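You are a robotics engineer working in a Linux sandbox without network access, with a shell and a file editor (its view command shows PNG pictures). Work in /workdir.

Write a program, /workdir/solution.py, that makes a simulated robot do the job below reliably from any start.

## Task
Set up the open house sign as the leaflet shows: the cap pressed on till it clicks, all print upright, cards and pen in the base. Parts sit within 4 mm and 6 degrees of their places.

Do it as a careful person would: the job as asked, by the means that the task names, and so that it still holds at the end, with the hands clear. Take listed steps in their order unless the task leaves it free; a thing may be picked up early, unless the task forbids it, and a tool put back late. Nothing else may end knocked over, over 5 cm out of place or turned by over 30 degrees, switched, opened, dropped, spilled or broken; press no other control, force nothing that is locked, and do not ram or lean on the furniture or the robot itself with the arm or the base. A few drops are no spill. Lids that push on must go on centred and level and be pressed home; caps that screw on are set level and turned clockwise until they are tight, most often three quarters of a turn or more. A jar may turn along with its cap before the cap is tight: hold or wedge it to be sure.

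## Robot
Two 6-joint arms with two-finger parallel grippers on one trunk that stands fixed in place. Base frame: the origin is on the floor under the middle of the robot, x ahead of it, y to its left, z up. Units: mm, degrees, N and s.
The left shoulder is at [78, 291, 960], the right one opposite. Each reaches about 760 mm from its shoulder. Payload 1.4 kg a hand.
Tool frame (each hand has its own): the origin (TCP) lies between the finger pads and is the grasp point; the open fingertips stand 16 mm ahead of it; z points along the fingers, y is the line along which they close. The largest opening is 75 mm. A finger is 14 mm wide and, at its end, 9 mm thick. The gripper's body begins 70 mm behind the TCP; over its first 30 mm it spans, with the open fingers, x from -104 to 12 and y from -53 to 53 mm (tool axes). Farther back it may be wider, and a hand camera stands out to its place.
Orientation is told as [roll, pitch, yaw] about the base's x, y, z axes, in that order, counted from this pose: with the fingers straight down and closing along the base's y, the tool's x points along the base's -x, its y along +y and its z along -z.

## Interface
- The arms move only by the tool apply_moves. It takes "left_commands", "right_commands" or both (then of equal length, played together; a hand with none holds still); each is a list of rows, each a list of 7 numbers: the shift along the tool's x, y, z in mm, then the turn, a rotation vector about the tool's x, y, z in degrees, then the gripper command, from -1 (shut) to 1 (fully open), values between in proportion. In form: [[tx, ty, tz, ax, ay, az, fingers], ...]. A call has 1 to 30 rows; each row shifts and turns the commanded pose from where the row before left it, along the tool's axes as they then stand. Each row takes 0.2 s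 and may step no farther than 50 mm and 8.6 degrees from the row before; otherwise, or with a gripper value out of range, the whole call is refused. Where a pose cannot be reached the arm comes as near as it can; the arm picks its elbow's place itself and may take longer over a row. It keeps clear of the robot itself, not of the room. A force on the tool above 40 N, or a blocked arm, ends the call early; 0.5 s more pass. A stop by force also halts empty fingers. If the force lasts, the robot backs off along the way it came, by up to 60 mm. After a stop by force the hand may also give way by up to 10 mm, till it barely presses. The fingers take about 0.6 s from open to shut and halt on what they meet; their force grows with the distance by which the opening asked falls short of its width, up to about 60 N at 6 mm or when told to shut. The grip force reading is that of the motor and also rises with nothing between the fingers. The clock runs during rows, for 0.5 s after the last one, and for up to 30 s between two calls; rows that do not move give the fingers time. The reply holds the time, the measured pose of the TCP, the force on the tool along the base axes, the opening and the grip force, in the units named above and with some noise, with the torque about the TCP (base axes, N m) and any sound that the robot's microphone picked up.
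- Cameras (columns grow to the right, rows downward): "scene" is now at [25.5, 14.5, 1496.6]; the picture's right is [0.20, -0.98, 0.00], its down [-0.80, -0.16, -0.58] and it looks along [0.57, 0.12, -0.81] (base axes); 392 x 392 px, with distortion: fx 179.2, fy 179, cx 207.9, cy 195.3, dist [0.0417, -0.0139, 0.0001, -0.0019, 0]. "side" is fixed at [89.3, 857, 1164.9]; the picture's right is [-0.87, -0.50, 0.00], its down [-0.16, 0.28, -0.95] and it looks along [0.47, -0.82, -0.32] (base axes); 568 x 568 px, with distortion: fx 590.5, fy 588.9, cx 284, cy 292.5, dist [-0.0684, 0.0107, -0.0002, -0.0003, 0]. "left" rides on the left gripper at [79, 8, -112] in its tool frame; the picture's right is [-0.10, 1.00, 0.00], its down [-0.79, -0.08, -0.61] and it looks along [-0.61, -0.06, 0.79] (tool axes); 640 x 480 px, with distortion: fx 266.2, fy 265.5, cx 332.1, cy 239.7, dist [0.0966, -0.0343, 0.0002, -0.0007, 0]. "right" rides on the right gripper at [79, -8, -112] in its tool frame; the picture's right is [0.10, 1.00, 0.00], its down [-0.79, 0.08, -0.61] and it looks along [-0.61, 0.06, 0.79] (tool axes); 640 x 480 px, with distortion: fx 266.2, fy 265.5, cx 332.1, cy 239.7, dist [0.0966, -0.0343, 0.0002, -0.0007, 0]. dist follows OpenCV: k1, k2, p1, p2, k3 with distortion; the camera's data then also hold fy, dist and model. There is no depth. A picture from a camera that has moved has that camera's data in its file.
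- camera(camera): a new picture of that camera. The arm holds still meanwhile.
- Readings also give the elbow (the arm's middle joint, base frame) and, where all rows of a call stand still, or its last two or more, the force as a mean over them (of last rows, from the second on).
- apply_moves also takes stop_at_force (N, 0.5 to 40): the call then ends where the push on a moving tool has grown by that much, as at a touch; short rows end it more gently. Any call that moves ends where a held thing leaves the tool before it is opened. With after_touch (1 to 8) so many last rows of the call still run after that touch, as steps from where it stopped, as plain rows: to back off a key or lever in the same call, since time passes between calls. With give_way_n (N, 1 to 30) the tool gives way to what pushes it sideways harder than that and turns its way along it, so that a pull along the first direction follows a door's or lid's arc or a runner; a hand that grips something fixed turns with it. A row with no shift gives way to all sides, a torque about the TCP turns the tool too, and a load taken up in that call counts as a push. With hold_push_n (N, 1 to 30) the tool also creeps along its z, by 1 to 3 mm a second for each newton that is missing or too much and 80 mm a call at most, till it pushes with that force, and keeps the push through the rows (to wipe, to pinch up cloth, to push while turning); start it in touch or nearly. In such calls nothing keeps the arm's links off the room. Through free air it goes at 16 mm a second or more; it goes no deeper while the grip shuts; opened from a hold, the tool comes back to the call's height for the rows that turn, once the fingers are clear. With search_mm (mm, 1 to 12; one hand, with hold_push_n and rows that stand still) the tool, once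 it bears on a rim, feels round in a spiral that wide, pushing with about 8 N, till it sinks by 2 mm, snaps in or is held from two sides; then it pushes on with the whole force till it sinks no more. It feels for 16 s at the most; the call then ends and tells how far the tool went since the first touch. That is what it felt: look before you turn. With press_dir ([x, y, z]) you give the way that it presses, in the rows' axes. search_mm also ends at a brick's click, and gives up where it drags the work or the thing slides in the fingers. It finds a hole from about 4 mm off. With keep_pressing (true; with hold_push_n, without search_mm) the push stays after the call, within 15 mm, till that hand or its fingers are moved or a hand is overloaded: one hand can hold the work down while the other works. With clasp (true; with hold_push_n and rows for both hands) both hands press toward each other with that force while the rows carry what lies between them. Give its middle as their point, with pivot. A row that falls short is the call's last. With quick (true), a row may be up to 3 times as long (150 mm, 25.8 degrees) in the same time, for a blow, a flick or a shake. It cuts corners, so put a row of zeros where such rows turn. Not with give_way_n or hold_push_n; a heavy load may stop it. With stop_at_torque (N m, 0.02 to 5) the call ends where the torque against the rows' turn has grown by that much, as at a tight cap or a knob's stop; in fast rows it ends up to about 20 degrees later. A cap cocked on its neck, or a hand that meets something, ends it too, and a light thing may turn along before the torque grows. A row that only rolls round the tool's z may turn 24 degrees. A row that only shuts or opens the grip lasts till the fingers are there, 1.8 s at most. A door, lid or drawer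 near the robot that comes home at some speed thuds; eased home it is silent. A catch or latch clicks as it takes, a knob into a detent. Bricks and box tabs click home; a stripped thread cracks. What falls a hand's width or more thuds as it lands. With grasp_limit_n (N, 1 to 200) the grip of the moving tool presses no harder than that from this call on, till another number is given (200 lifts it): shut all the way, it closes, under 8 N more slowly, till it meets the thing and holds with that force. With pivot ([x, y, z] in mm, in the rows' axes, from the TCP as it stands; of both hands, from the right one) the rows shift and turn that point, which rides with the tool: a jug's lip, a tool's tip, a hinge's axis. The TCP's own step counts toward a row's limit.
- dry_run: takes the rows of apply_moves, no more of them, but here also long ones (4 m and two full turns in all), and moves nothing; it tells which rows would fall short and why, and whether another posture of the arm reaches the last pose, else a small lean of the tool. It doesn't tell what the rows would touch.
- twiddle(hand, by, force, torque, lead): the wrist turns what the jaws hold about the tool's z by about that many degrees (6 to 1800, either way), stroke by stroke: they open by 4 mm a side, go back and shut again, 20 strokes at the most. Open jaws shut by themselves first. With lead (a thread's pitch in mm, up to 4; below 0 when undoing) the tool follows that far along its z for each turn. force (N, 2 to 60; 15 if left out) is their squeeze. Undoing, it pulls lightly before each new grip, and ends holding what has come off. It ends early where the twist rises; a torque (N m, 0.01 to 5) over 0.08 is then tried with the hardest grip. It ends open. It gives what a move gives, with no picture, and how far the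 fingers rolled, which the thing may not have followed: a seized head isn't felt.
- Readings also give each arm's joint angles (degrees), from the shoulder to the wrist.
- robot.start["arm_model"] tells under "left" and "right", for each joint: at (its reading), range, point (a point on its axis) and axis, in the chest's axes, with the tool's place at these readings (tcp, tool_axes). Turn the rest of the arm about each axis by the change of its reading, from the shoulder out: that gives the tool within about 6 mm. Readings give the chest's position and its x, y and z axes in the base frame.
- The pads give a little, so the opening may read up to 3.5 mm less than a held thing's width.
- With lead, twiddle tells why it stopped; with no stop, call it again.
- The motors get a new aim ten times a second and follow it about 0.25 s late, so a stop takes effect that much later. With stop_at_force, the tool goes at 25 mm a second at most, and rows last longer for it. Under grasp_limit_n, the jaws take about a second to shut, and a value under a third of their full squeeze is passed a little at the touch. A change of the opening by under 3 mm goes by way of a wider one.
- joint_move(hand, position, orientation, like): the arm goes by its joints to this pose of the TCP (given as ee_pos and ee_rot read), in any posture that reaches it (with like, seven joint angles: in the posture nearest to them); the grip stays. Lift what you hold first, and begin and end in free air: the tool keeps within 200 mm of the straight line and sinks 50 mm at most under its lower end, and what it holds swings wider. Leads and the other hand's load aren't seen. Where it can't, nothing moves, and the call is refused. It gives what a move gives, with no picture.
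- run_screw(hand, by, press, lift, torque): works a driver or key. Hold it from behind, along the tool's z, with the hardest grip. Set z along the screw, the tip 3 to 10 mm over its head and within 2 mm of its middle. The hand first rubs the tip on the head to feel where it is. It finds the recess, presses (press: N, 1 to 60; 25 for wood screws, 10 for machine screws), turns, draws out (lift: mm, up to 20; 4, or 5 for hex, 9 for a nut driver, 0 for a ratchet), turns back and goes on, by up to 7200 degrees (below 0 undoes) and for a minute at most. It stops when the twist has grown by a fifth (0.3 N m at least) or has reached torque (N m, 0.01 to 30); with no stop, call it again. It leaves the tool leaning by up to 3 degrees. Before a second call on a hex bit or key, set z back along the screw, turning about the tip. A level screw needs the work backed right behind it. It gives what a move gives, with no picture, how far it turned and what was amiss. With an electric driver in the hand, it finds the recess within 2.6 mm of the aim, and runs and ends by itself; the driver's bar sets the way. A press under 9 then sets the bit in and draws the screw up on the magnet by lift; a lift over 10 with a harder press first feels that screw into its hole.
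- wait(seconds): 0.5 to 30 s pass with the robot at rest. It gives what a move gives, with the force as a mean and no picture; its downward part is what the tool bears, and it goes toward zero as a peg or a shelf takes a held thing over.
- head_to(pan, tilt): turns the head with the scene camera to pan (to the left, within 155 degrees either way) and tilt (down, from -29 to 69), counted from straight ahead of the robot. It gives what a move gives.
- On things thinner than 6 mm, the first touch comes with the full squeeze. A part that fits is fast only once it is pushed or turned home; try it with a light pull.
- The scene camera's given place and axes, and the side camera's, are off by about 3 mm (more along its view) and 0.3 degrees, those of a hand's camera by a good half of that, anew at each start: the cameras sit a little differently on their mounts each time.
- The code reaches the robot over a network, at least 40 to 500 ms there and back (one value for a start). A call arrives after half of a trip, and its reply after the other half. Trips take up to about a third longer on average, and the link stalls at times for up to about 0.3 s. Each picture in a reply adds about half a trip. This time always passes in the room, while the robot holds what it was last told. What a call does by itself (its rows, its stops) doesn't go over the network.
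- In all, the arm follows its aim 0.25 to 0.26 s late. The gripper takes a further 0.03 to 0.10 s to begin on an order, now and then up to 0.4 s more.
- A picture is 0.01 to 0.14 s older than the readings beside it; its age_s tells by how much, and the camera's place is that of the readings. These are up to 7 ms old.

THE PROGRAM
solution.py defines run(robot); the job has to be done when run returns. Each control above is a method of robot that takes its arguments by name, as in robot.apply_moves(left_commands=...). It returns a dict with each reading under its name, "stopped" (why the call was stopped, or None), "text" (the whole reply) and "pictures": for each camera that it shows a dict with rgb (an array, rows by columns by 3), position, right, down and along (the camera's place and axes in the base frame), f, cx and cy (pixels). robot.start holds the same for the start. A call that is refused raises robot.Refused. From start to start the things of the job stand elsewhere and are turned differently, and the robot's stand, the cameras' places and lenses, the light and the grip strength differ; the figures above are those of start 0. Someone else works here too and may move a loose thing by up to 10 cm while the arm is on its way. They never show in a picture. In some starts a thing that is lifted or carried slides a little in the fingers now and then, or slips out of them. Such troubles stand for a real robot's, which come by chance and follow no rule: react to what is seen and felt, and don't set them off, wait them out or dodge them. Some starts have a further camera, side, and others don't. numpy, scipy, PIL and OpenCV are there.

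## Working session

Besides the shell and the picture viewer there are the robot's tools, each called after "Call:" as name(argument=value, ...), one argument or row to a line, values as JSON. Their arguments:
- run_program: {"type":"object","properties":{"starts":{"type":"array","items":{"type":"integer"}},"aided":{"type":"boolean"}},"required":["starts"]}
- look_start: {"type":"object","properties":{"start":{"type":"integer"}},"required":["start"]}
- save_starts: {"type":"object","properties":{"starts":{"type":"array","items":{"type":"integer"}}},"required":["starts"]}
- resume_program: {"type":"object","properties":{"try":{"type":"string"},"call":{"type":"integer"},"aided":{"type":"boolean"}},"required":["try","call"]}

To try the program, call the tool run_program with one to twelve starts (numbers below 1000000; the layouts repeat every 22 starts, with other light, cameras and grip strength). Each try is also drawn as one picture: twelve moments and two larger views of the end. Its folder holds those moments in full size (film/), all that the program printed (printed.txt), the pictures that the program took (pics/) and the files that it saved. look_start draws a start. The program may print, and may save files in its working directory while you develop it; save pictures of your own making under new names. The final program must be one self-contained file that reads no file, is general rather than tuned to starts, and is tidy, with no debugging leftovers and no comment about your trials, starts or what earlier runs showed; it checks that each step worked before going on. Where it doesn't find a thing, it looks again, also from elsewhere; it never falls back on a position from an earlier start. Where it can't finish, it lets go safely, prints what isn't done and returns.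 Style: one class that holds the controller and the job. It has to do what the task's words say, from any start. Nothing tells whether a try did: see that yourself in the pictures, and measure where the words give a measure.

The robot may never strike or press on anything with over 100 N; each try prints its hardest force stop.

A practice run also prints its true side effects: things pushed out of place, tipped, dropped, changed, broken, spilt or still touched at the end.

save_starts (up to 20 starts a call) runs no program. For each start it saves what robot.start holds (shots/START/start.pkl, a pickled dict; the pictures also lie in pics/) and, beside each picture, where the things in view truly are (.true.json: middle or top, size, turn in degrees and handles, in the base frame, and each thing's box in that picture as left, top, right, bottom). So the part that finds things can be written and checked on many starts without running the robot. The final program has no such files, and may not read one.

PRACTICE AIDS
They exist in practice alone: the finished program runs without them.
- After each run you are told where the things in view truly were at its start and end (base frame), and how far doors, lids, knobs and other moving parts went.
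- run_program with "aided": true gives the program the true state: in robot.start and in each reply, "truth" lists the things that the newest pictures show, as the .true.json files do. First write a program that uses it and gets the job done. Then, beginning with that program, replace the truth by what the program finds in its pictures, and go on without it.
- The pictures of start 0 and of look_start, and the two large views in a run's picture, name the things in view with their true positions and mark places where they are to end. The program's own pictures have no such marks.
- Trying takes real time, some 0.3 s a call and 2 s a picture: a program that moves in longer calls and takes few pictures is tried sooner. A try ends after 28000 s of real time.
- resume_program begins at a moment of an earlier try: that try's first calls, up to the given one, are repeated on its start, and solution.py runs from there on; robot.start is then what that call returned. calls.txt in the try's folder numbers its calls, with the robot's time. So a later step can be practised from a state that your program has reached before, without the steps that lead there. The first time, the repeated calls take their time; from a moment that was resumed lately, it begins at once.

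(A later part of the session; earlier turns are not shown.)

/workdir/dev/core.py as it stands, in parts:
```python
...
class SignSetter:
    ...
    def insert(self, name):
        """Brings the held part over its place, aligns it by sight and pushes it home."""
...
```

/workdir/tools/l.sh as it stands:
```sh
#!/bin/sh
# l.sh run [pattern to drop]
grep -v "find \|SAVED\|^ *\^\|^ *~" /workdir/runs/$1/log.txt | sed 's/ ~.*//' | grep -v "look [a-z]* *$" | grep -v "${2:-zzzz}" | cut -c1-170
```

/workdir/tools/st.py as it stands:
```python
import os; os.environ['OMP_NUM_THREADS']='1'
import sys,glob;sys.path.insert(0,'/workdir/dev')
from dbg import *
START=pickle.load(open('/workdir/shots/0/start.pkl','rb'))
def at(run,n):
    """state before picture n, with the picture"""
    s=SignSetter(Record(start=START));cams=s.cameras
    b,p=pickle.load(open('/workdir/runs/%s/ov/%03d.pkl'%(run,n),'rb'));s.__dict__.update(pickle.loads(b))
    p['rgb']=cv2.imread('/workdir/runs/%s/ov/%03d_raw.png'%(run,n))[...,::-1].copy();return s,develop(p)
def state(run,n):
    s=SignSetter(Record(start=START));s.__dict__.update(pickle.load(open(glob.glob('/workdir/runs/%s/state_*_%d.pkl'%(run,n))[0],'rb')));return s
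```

```bash
cd /workdir; sh tools/l.sh 026_start9 | awk -F'[][]' '$2>=515 && $2<=640' | cut -c1-150
```

```text
[515] look right cards 0.82[-3.3  7.4  0.6]
[515] inserted cards TRUE [ 0.2 -0.1  0. ] yaw 0 tilt 0 [ 0.2  0.1  0.1 -0.4 -0.2  0.1]
[515] DONE cards real 1147 sim 1316
[515] TAKE pen right 13
[518] look right pen 0.72[-2.9  6.2 -0. ]
[520] look right pen 0.79[-3.1  6.1 -0. ]
[522] look right pen 0.78[-3.8  5.8  0.6]
[523] grip right 0 -> 10.1 53.0
[525] look right pen 0.89[-4.3  6.5  1.5]
[525] in hand [-0.3 -0.1  0.9 -0.1 -0.3  0. ] width 10.1 lag [ 0.2 -1.7 -1.4  1.   0.8  0.9]
[527] look right pen 0.91[-4.8  7.8 -3.4]
[527] TAKE pen left 94
[530] look left pen 0.93[-7.3  9.9  2.7]
[531] look right pen 0.82[-5.2  7.8 -3.4]
[533] look left pen 0.93[-6.5  8.8  2.1]
[534] look right pen 0.81[-5.1  8.1 -3.2]
[536] look left pen 0.91[-6.2  9.4  2.2]
[542] settle left 6 miss [ 0.2  0.1 -0.3 -1.3 -0.2  0.3]
[543] grip left 0 -> 10.3 52.8
[544] grip right 35.5 -> 35.2 0.1
[546] look left pen 0.96[-7.1 10.3  2.2]
[546] in hand [-0.1 -0.   1.9  0.6 -0.  -0.9] width 10.4 lag [ 0.1  1.1 -1.1  1.5  0.5 -0.2]
[546] INSERT pen
[550] look left pen 0.91[-9.4  4.3  3.6]
[551] watch right from [  20.3 -197.7  333.3] doubt 1.83
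[552] look right base 0.82[-5.6  6.9  0.5] pen 0.96[-5.   6.7  0.8]
[552]    offset 47.1 [8.  2.7 0. ] [-0.4 -0.8 -0.4] doubt 0.43
[554] look left base 1.00[-5.5  6.8  0.5] pen 0.80[-5.2  6.6  0.8]
[554]    offset 32.2 [0.3 0.3 0. ] [0.  0.  0.3] doubt 0.35
[555] look right base 0.82[-5.4  6.8  0.4] pen 1.00[-5.   6.7  0.8]
[555]    offset 32.2 [0.3 0.3 0. ] [-0.   0.   0.3] doubt 0.27
[556] push pen F -1 along 21.4 [-0.8  0.1  0. ] [-0.2  0.2  0.7] lag [ 0.3  1.2  0.4 -0.8  0.9  0.9]
[557] push pen F -1 along 11.2 [-0.4 -0.9  0. ] [-0.3 -0.1  1.8] lag [ 0.2  1.   0.4 -0.6 -0.8  0.9]
[558] push pen F -1 along -0.8 [-0.5 -1.8  0. ] [-0.7 -0.6  3.1] lag [ 0.1  0.9  0.4 -0.7  1.   0.3]
[559] look left base 0.84[-6.1  6.2  0.4] pen 0.88[-7.   6.1  0.9]
[559]    offset -0.6 [-1.9 -2.9  0. ] [-1.6  0.2  3.1] doubt 2.01
[560] look right base 0.67[-6.   6.2  0.4] pen 0.00[-6.9  6.2  1. ]
[560]    offset -0.5 [-2.  -3.1  0. ] [-1.6  0.1  2.9] doubt 2.01
[562] look left base 1.00[-5.5  6.4  0.4] pen 0.86[-6.9  5.9  2.1]
[562]    offset 29.5 [-0.3 -0.1  0. ] [0.1 0.2 0.5] doubt 1.12
[563] look right base 0.80[-5.4  6.6  0.4] pen 0.89[-5.4  6.7  0.7]
[563]    offset 28.1 [1.2 2.2 0. ] [ 1.2 -0.4  0.5] doubt 0.31
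[564] settle left 1 miss [-0.3  0.3  0.5 -0.4 -0.1  0. ]
[565] look left base 0.95[-5.4  6.7  0.4] pen 0.84[-6.6  5.8  1.8]
[565]    offset 29.1 [-0.5 -2.8  0. ] [ 0.4  0.1 -0.6] doubt 1.01
[566] look right base 0.78[-5.4  6.7  0.4] pen 0.89[-5.1  6.6  0.7]
[566]    offset 28.1 [ 0.4 -1.3  0. ] [ 0.5  0.1 -0.7] doubt 0.30
[567] push pen F -1 along 16.1 [-0. -1.  0.] [ 0.4 -0.   0.2] lag [ 0.1  1.   0.5 -0.7  1.   0.6]
[568] push pen F -1 along 4.8 [-1.1 -0.7  0. ] [ 0.3 -0.2  1.4] lag [ 0.   1.   0.4 -0.8  1.1  0.6]
[569] push pen F -1 along -5.6 [-0.3 -0.6  0. ] [-0.1 -0.9  2.8] lag [ 0.   1.1  0.4 -0.7  1.1  0.5]
[570] look left base 0.80[-4.4  6.8 -0.7] pen 0.91[-7.8  5.6  0.1]
[570]    offset -4.4 [-3.  -5.3  0. ] [-1.7 -0.1  2.7] doubt 2.07
[571] look right base 0.69[-5.2  6.7 -0.1] pen 0.00[-7.9  5.8  1.1]
[571]    offset -4.6 [-2.7 -4.9  0. ] [-1.7 -0.3  2.5] doubt 2.07
[573] look left base 0.94[-4.4  7.4 -0.1] pen 0.95[-7.   6.6  1.8]
[573]    offset 30.9 [ 1.9 -1.2  0. ] [ 0.7 -0.3  0.1] doubt 1.11
[574] look right base 0.82[-5.   7.2 -0. ] pen 0.00[-7.1  6.5  1.6]
[574]    offset 30.7 [ 2.3 -0.6  0. ] [ 0.7 -0.3  0.3] doubt 1.07
[578] settle left 4 miss [-0.1 -0.  -0.3 -0.2 -0.4  0. ]
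[579] look left base 1.00[-5.   7.2  0.1] pen 0.82[-7.4  6.1  2.8]
[579]    offset 30.8 [-0.4 -1.5  0. ] [ 0.2  0.8 -0.7] doubt 1.18
[580] look right base 0.84[-5.   7.2  0.1] pen 0.00[-7.4  6.1  2.8]
[580]    offset 30.8 [-0.4 -1.5  0. ] [ 0.2  0.9 -0.8] doubt 1.18
[581] push pen F -1 along 23.3 [-1.3 -2.5  0. ] [-0.1  0.9 -0.1] lag [-0.4  1.4 -0.5  0.8  1.5  1.6]
[582] push pen F -1 along 13.2 [-1.6 -3.3  0. ] [-0.6  0.5  1.1] lag [-0.4  1.3 -0.5  0.5  2.   1.2]
[583] push pen F -1 along 1.0 [-1.3 -3.3  0. ] [-1.  -0.2  2.8] lag [-0.4  1.1 -0.5  0.4  2.   0.8]
[584] look left base 0.84[-5.1  6.9 -0.1] pen 0.97[-8.3  5.6  2.6]
[584]    offset 1.7 [-2.5 -4.5  0. ] [-1.3  0.1  2.6] doubt 2.06
[585] look right base 0.74[-5.   6.7 -0.1] pen 0.00[-8.2  5.6  3.6]
[585]    offset 1.7 [-2.5 -4.5  0. ] [-1.3  0.2  2.5] doubt 2.06
[587] look left base 0.85[-4.7  7.4 -0.1] pen 0.97[-8.2  5.5  3.2]
[587]    offset 28.2 [-0.4 -3.6  0. ] [-0.5  0.4  0. ] doubt 1.19
[588] look right base 0.80[-4.8  7.2 -0.1] pen 0.00[-8.1  5.5  3.1]
[588]    offset 28.1 [-0.4 -3.4  0. ] [-0.5  0.4  0. ] doubt 1.16
[594] settle left 6 miss [ 0.2  1.   0.6  0.2  0.  -0. ]
[595] look left base 0.85[-4.8  7.2 -0.1] pen 0.93[-8.   5.9  3.3]
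[595]    offset 28.3 [-0.4 -2.2  0. ] [-0.5 -0.1  0.4] doubt 0.96
[596] look right base 0.72[-4.9  7.1 -0.1] pen 0.00[-8.   5.9  3.2]
[596]    offset 28.2 [-0.4 -2.1  0. ] [-0.5 -0.1  0.4] doubt 0.96
[598] settle left 2 miss [ 0.3  0.7  0.3  0.2  0.1 -0. ]
[599] look left base 0.95[-4.9  7.1 -0.1] pen 0.91[-8.   5.4  3. ]
[599]    offset 29.0 [-0.5 -1.4  0. ] [-0.2 -0.2  0.5] doubt 0.86
[600] look right base 0.79[-4.9  7.1 -0.1] pen 0.00[-8.   5.4  2.9]
[600]    offset 29.0 [-0.5 -1.3  0. ] [-0.2 -0.2  0.5] doubt 0.86
[601] push pen F -1 along 22.0 [-0.1 -3.4  0. ] [-0.7 -0.4  1. ] lag [-0.4  1.4  0.2 -1.   1.6  1.3]
[602] push pen F -1 along 10.2 [-1. -3.  0.] [-0.8 -0.6  2.2] lag [-0.4  1.1  0.2 -1.   1.8  0.8]
[603] push pen F -1 along -0.8 [-1.5 -2.7  0. ] [-0.6 -0.1  2.1] lag [-0.4  1.3  0.2 -1.7 -0.2 -1.5]
[604] look left base 0.87[-4.7  7.  -0.1] pen 0.91[-8.8  4.6  3.3]
[604]    offset -0.6 [-2.3 -4.2  0. ] [-0.9  0.1  1.9] doubt 2.03
[605] look right base 0.70[-5.1  6.8 -0.1] pen 0.00[-8.9  4.6  3.3]
[605]    offset -0.7 [-2.2 -4.1  0. ] [-0.9  0.1  1.8] doubt 2.03
[607] SETBACK pen it does not go in ['work', 'bring', 'bring', 'insert', 'insert']
[608] grip right 75.0 -> 75.0 0.0
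[609] look left pen 0.91[-9.2  5.3  3. ]
[610] look left base 0.00[-4.9  7.3 -0.1]
[611] watch right from [ -99.6 -388.7   73.2] doubt 3.75
[612] look right base 0.96[-4.3  6.8  0.1]
[613] look left pen 0.91[-5.2  7.1  1.5]
[613] INSERT pen
[616] look left pen 0.91[-6.2  5.7  2.2]
[617] watch right from [   3.8 -261.7  241.5] doubt 1.98
[618] look right base 0.94[-4.9  7.3  0.1] pen 0.71[-4.7  6.7  1.5]
[618]    offset 43.5 [0.9 3.9 0. ] [ 0.6 -0.5  0.5] doubt 1.29
[620] watch right from [-199.6 -267.9  185.6] doubt 1.33
[621] look right base 0.99[-4.7  6.8  0. ] pen 0.95[-4.8  6.   1.3]
[621]    offset 31.3 [-2.4  0.8  0. ] [ 0.9  0.8 -0. ] doubt 0.56
[623] look left base 1.00[-4.7  6.9  0.1] pen 0.80[-5.1  6.5  1.2]
[623]    offset 29.1 [-2.1 -4.2  0. ] [-0.4  0.1 -0.2] doubt 1.06
[624] look right base 1.00[-4.7  6.9  0.1] pen 0.87[-3.3  7.3  0.2]
[624]    offset 28.1 [-1.2 -2.8  0. ] [-0.7  0.4 -0.2] doubt 0.52
[625] settle left 1 miss [-0.4  0.4  0.1  0.3  0.3 -0. ]
[626] look left base 0.93[-4.7  6.6 -0.2] pen 0.90[-5.9  6.8  0.4]
[626]    offset 31.7 [-0.3 -1.9  0. ] [-0.5 -0.5  0.5] doubt 1.71
[627] look right base 1.00[-4.6  6.8 -0.1] pen 0.95[-4.5  7.5 -0.5]
[627]    offset 30.8 [ 0.5 -0.7  0. ] [-0.4 -0.6  0.5] doubt 0.61
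[628] push pen F -1 along 21.5 [-0.8  1.6  0. ] [-0.  -0.6  1.6] lag [-0.3  0.9  0.3 -0.8 -1.1  0.6]
[629] push pen F -1 along 12.3 [-0.1 -0.4  0. ] [-0.8 -0.9  2.2] lag [-0.3  1.2  0.3 -0.7 -0.6  0.9]
[630] push pen F -1 along 2.2 [-1.  -0.4  0. ] [-0.6 -0.4  2.2] lag [-0.3  1.2  0.3 -1.6 -0.7 -1.5]
[631] push pen F -1 along -5.3 [ 0.1 -1.3  0. ] [-1.1 -0.9  3. ] lag [-0.3  1.1  0.3 -1.1 -0.5  0.5]
[632] look left base 0.87[-4.2  7.2 -0.4] pen 0.91[-6.4  5.8  0.2]
[632]    offset -5.2 [-2.5 -6.4  0. ] [-2.8  0.1  2.7] doubt 2.11
[633] look right base 0.89[-4.2  7.1 -0.4] pen 0.95[-4.4  6.8  0.2]
[633]    offset -5.3 [-0.2 -2.4  0. ] [-1.1 -0.9  2.8] doubt 1.13
[634] grip left 35.5 -> 35.1 0.0
[636] look left pen 0.98[-4.3  7.1 -0.5]
[637] look right pen 0.95[-4.3  7.1 -0.5]
[637] inserted pen TRUE [ 0.4 -0.4  0. ] yaw 79 tilt 0 [ 0.1 -1.4  0.  -0.1 -0.1  0.1]
[637] DONE pen real 1377 sim 1563
[637] route left False 4 4.0s
```

```bash
cd /workdir; grep -a "look\|TAKE\|INSERT\|REPLY" runs/026_start9/log.txt | awk -F'[][]' '$2>=338 && $2<=378' | cut -c1-190; ls runs/026_start9; sed -n 345,375p runs/026_start9/calls.txt | cut -c1-200; cat runs/026_start9/printed.txt
```

```text
[340] look right panel 0.82[-3.5  7.1  1.8] ~ pos 0.78 arm 0.70
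[341] look left panel 0.75[-5.8  4.2  2.1] ~ bas 0.92 arm 0.88 cap 0.75
[341] TAKE strip right 149
[343] look right strip 0.83[-1.7  7.5 -1.2] ~ bas 1.00 car 0.83 pen 0.90
[345] look right strip 0.89[-1.9  7.7 -1.1] ~ bas 1.00 car 0.77 pen 1.00
[347] look right strip 0.85[-1.8  7.9 -1. ] ~ bas 1.00 car 0.78 pen 1.00
[350] look right strip 0.84[-4.2 12.5  2.9] ~ car 0.80 pen 0.93
[352] look right strip 0.69[-5.4  9.1  0.1] ~ bas 0.31 pos 0.24 arm 0.15 cap 0.33 pan 0.25
[352] TAKE strip left 6
[353] REPLY apply_moves None ['heard: thud, thud'] thud, thud
[355] look left strip 0.82[-4.2  7.4  2. ] ~ arm 0.63 cap 0.64 pan 0.57 car 0.96 pen 1.00
[356] look right strip 0.73[-3.9  6.7  1. ] ~ bas 0.52 pos 0.33 arm 0.43 cap 0.32
[358] look left strip 0.84[-4.   6.7  1.9] ~ bas 0.32 arm 0.42 cap 0.33 pan 0.39 car 1.00 pen 1.00
[359] look right strip 0.75[-4.   6.8  1.3] ~ bas 0.51 pos 0.43 arm 0.54 cap 0.33
[361] look left strip 0.83[-3.6  6.8  1.8] ~ bas 0.32 arm 0.39 cap 0.42 pan 0.33 car 1.00 pen 1.00
[367] look left strip 0.94[-3.2  6.7  1.8] ~ bas 0.24 arm 0.42 cap 0.33 pan 0.39 car 0.98 pen 1.00
[367] INSERT strip
[371] look left strip 0.92[-2.9  6.9 -0.7] ~ cap 0.40
[373] look right arm 0.23[ 71.6 -47.7   2.1] strip 0.89[-3.6  7.   0.6] ~ bas 0.33 cap 0.37 pan 0.40
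[376] look right arm 0.41[ 71.5 -47.7   2.1] strip 0.93[-3.6  7.2  0.2] ~ bas 0.46 pos 0.50 cap 0.22 pan 0.52
[378] look right arm 0.34[ 71.5 -47.7   2.1] strip 0.95[-3.8  6.9  0.6] ~ bas 0.40 pos 0.52 cap 0.14 pan 0.44 car 0.50
calls.txt
film.png
log.txt
ov
printed.txt
solution.py
state_done_arm_186.pkl
state_done_cap_242.pkl
state_done_cards_515.pkl
state_done_panel_341.pkl
state_done_pen_637.pkl
state_done_post_135.pkl
state_done_strip_449.pkl
state_found_23.pkl
state_setback_378.pkl
state_setback_53.pkl
state_setback_607.pkl
state_setback_64.pkl
state_took_arm_145.pkl
state_took_base_32.pkl
state_took_base_50.pkl
state_took_cap_197.pkl
state_took_cards_460.pkl
state_took_cards_477.pkl
state_took_panel_251.pkl
state_took_pen_525.pkl
state_took_pen_546.pkl
state_took_post_110.pkl
state_took_post_95.pkl
state_took_strip_350.pkl
state_took_strip_367.pkl
345 883.4 s camera
346 886.1 s apply_moves
347 886.5 s camera
348 888.7 s apply_moves
349 892.2 s apply_moves
350 892.6 s camera
351 902.2 s apply_moves
352 902.6 s camera
353 911.2 s apply_moves
354 915.0 s apply_moves
355 915.5 s camera
356 916.5 s camera
357 919.8 s apply_moves
358 920.2 s camera
359 921.3 s camera
360 924.3 s apply_moves
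361 924.7 s camera
362 927.7 s apply_moves
363 929.6 s apply_moves
364 931.3 s apply_moves
365 932.7 s apply_moves
366 935.2 s apply_moves
367 935.6 s camera
368 940.7 s apply_moves
369 944.4 s apply_moves
370 948.5 s apply_moves
371 948.9 s camera
372 954.4 s apply_moves
373 954.9 s camera
374 965.3 s apply_moves
375 969.9 s apply_moves
Setback with the base: stopped in row 23 (right hand): the arm was blocked; the commanded pose is now the measured one.
Setback with the base: stopped in row 7 (right hand): the held thing left the tool; the commanded pose is now the measured one.
Setback with the strip: its place is not to be seen.
Setback with the pen: it does not go in.
The sign is set up.
```

```bash
cd /workdir; cat tools/ov.py; python3 tools/ov.py 026_start9 2 347 350 352 355
```

```text
import sys;sys.path.insert(0,'/workdir/tools')
from st import *
# ov.py run cols calls... : whole pictures with the model's edges
run,cols=sys.argv[1],int(sys.argv[2]);t=[];W=1280//cols
for n in map(int,sys.argv[3:]):
    s,p=at(run,n)
    for k in GRASPS:
        if k in s.pose: s.track(p,k)
    im=cv2.resize(np.ascontiguousarray(overlay(s,p,sc=2 if cols==1 else 1)),(W,W*3//4),interpolation=cv2.INTER_AREA);cv2.putText(im,'%d %s'%(n,p['camera']),(4,18),0,.6,(0,255,255),2);t.append(im)
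while len(t)%cols: t.append(t[0]*0)
cv2.imwrite('/workdir/view/a.png',np.vstack([np.hstack(t[i:i+cols]) for i in range(0,len(t),cols)]))
```

View /workdir/view/a.png

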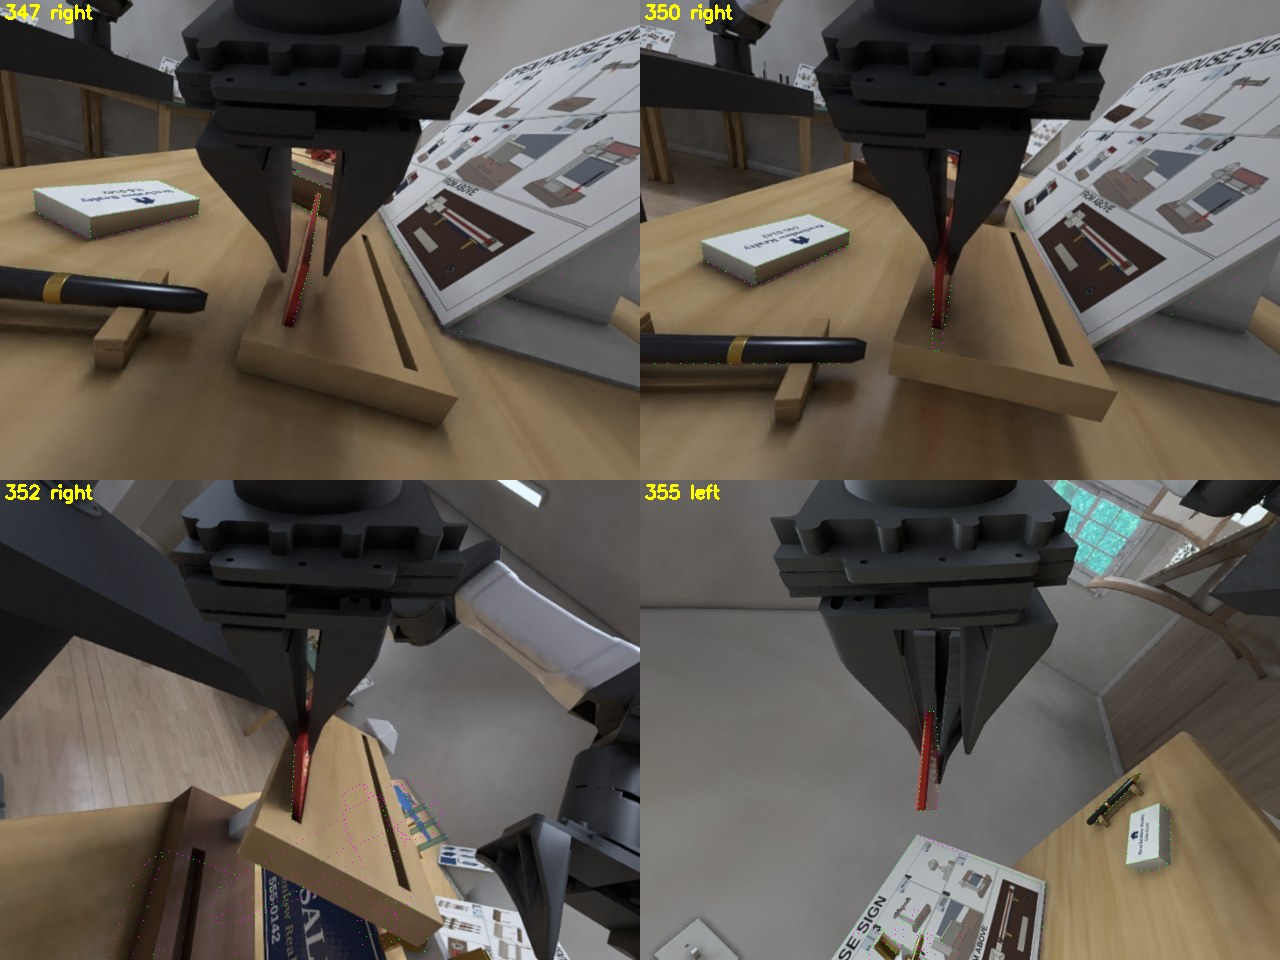

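```bash
cd /workdir; sh tools/l.sh 026_start5 | awk -F'[][]' '$2>=85 && $2<=135' | cut -c1-200; cat > /tmp/a.py <<'EOT'
import sys;sys.path.insert(0,'/workdir/tools')
from st import *
for n in (95,105):
    s=state('026_start5',n);print(n,s.q,s.aim)
for n in (50,53,64):
    s=state('026_start9',n);print(n,s.q,s.aim)
import glob
for n in range(95,104):
    if glob.glob('/workdir/runs/026_start5/ov/%03d.pkl'%n): s,p=at('026_start5',n);print(n,s.q['left'],s.aim['left'])
EOT
python3 /tmp/a.py; sed -n 95,106p runs/026_start5/calls.txt
```

```text
[85] PLACE [544.6 190.5] -167 62 [553.3 202. ] -24 39
[85] TAKE base left 7
[87] look left base 1.00[ 3.9  4.5 -0.1]
[89] look left base 0.97[ 3.9  4.5 -0.1]
[91] look left base 0.94[ 3.9  4.5 -0.1]
[92] settle left 1 miss [0.4 0.  0.7 0.1 0.1 0.2]
[93] grip left 0 -> 15.7 59.6
[95] look left base 0.94[ 3.1  5.2 -0.5]
[95] in hand [-0.6  0.2 -1.1  0.5 -0.1 -0.4] width 15.7 lag [-0.2 -4.7 -3.2  0.6 -0.6  0.9]
[95] LAY base [578.6 171.8 740. ] -93
[100] look left base 1.00[ 4.1  5.4 -0.5]
[103] REPLY apply_moves None ["left hand out of reach, approached as far as the arm can: row 1 (row 1: the arm can't take that pose from this posture; short by 0.0 mm and
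[105] SETBACK base the arm fell short ['work', 'bring', 'bring', 'lay', 'lay', 'release', 'grip', 'grip', 'send']
[106] grip left 36.0 -> 35.9 0.2
[107] grip right 75.0 -> 75.0 0.0
[124] tracked base 1.00 0.99 0.98 0.95 0.00 1.00 0.98 1.00
[124] PLACE [576.3 171.7] -93 inf [565.1 180.8] -25 39
[124] TAKE base left 1
[128] look left base 0.25[-52.7  12.7  -0.1]
[129] look left base 0.31[-52.7  12.7  -0.1]
[129] SETBACK base it is not where it was ['work', 'bring', 'bring', 'take', 'take', 'confirm']
[130] grip left 35.8 -> 35.9 0.0
[131] grip right 75.0 -> 75.0 0.0
95 {'left': array([ 7.5, 51.7, 65.7, 52.4, 94.9, 21.5]), 'right': array([39.7, 27.1, 78.2, 62.3, 75.2, 78.5])} {'left': array([ 7.3, 47. , 62.5, 53. , 94.4, 22.3]), 'right': array([39.7, 25.1, 79.3, 60.7, 74.5, 78. ])}
105 {'left': array([ 14.8,  61.3,  55.5,  68.9, 104. , 103.3]), 'right': array([-45.2,  -0. ,  90.1,  70.2,  89.8,  -0.2])} {'left': array([ 14.8,  61.3,  55.4,  69. , 104. , 103.3]), 'right': array([-45.2,  -0.1,  90.2,  70.2,  89.9,  -0.2])}
50 {'left': array([-45.2,   0.1,  89.8,  70.5,  90.1,  -0.2]), 'right': array([ 26. ,  51.5,  72.6,  28.2,  49. , -48.7])} {'left': array([-45.4,  -1.3,  90.8,  71.2,  90.9,   0.9]), 'right': array([ 26.3,  46.5,  69.6,  29.3,  46.3, -48.1])}
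53 {'left': array([-45.2,   0.1,  89.9,  70.5,  89.9,  -0.2]), 'right': array([ 27.3,  50.2,  55.7,  31.6,  82.6, -13.9])} {'left': array([-45.2,   0.1,  89.9,  70.5,  90. ,  -0.2]), 'right': array([ 27.3,  49.3,  55.4,  28.8,  82.3, -13.8])}
64 {'left': array([-45.2,   0.1,  89.9,  70.5,  89.9,  -0.3]), 'right': array([ 43.4,  61.5,  57. ,  37.4, 133.3,  75.6])} {'left': array([-45.2,   0.1,  89.9,  70.5,  89.9,  -0.3]), 'right': array([ 43.4,  61.5,  57. ,  37.4, 133.3,  75.6])}
95 [ 7.5 51.7 65.7 52.4 94.9 21.5] [ 7.3 47.  62.5 53.  94.4 22.3]
100 [ 14.4  58.8  49.9  77.4 103.7 103.2] [ 14.8  58.3  46.6  77.2 105.  104.5]
95 283.5 s camera
96 290.6 s apply_moves
97 295.4 s apply_moves
98 302.3 s apply_moves
99 303.3 s apply_moves
100 303.6 s camera
101 307.2 s apply_moves
102 309.5 s apply_moves
103 311.1 s apply_moves
104 312.1 s joint_move
105 313.2 s joint_move
106 314.9 s apply_moves
```

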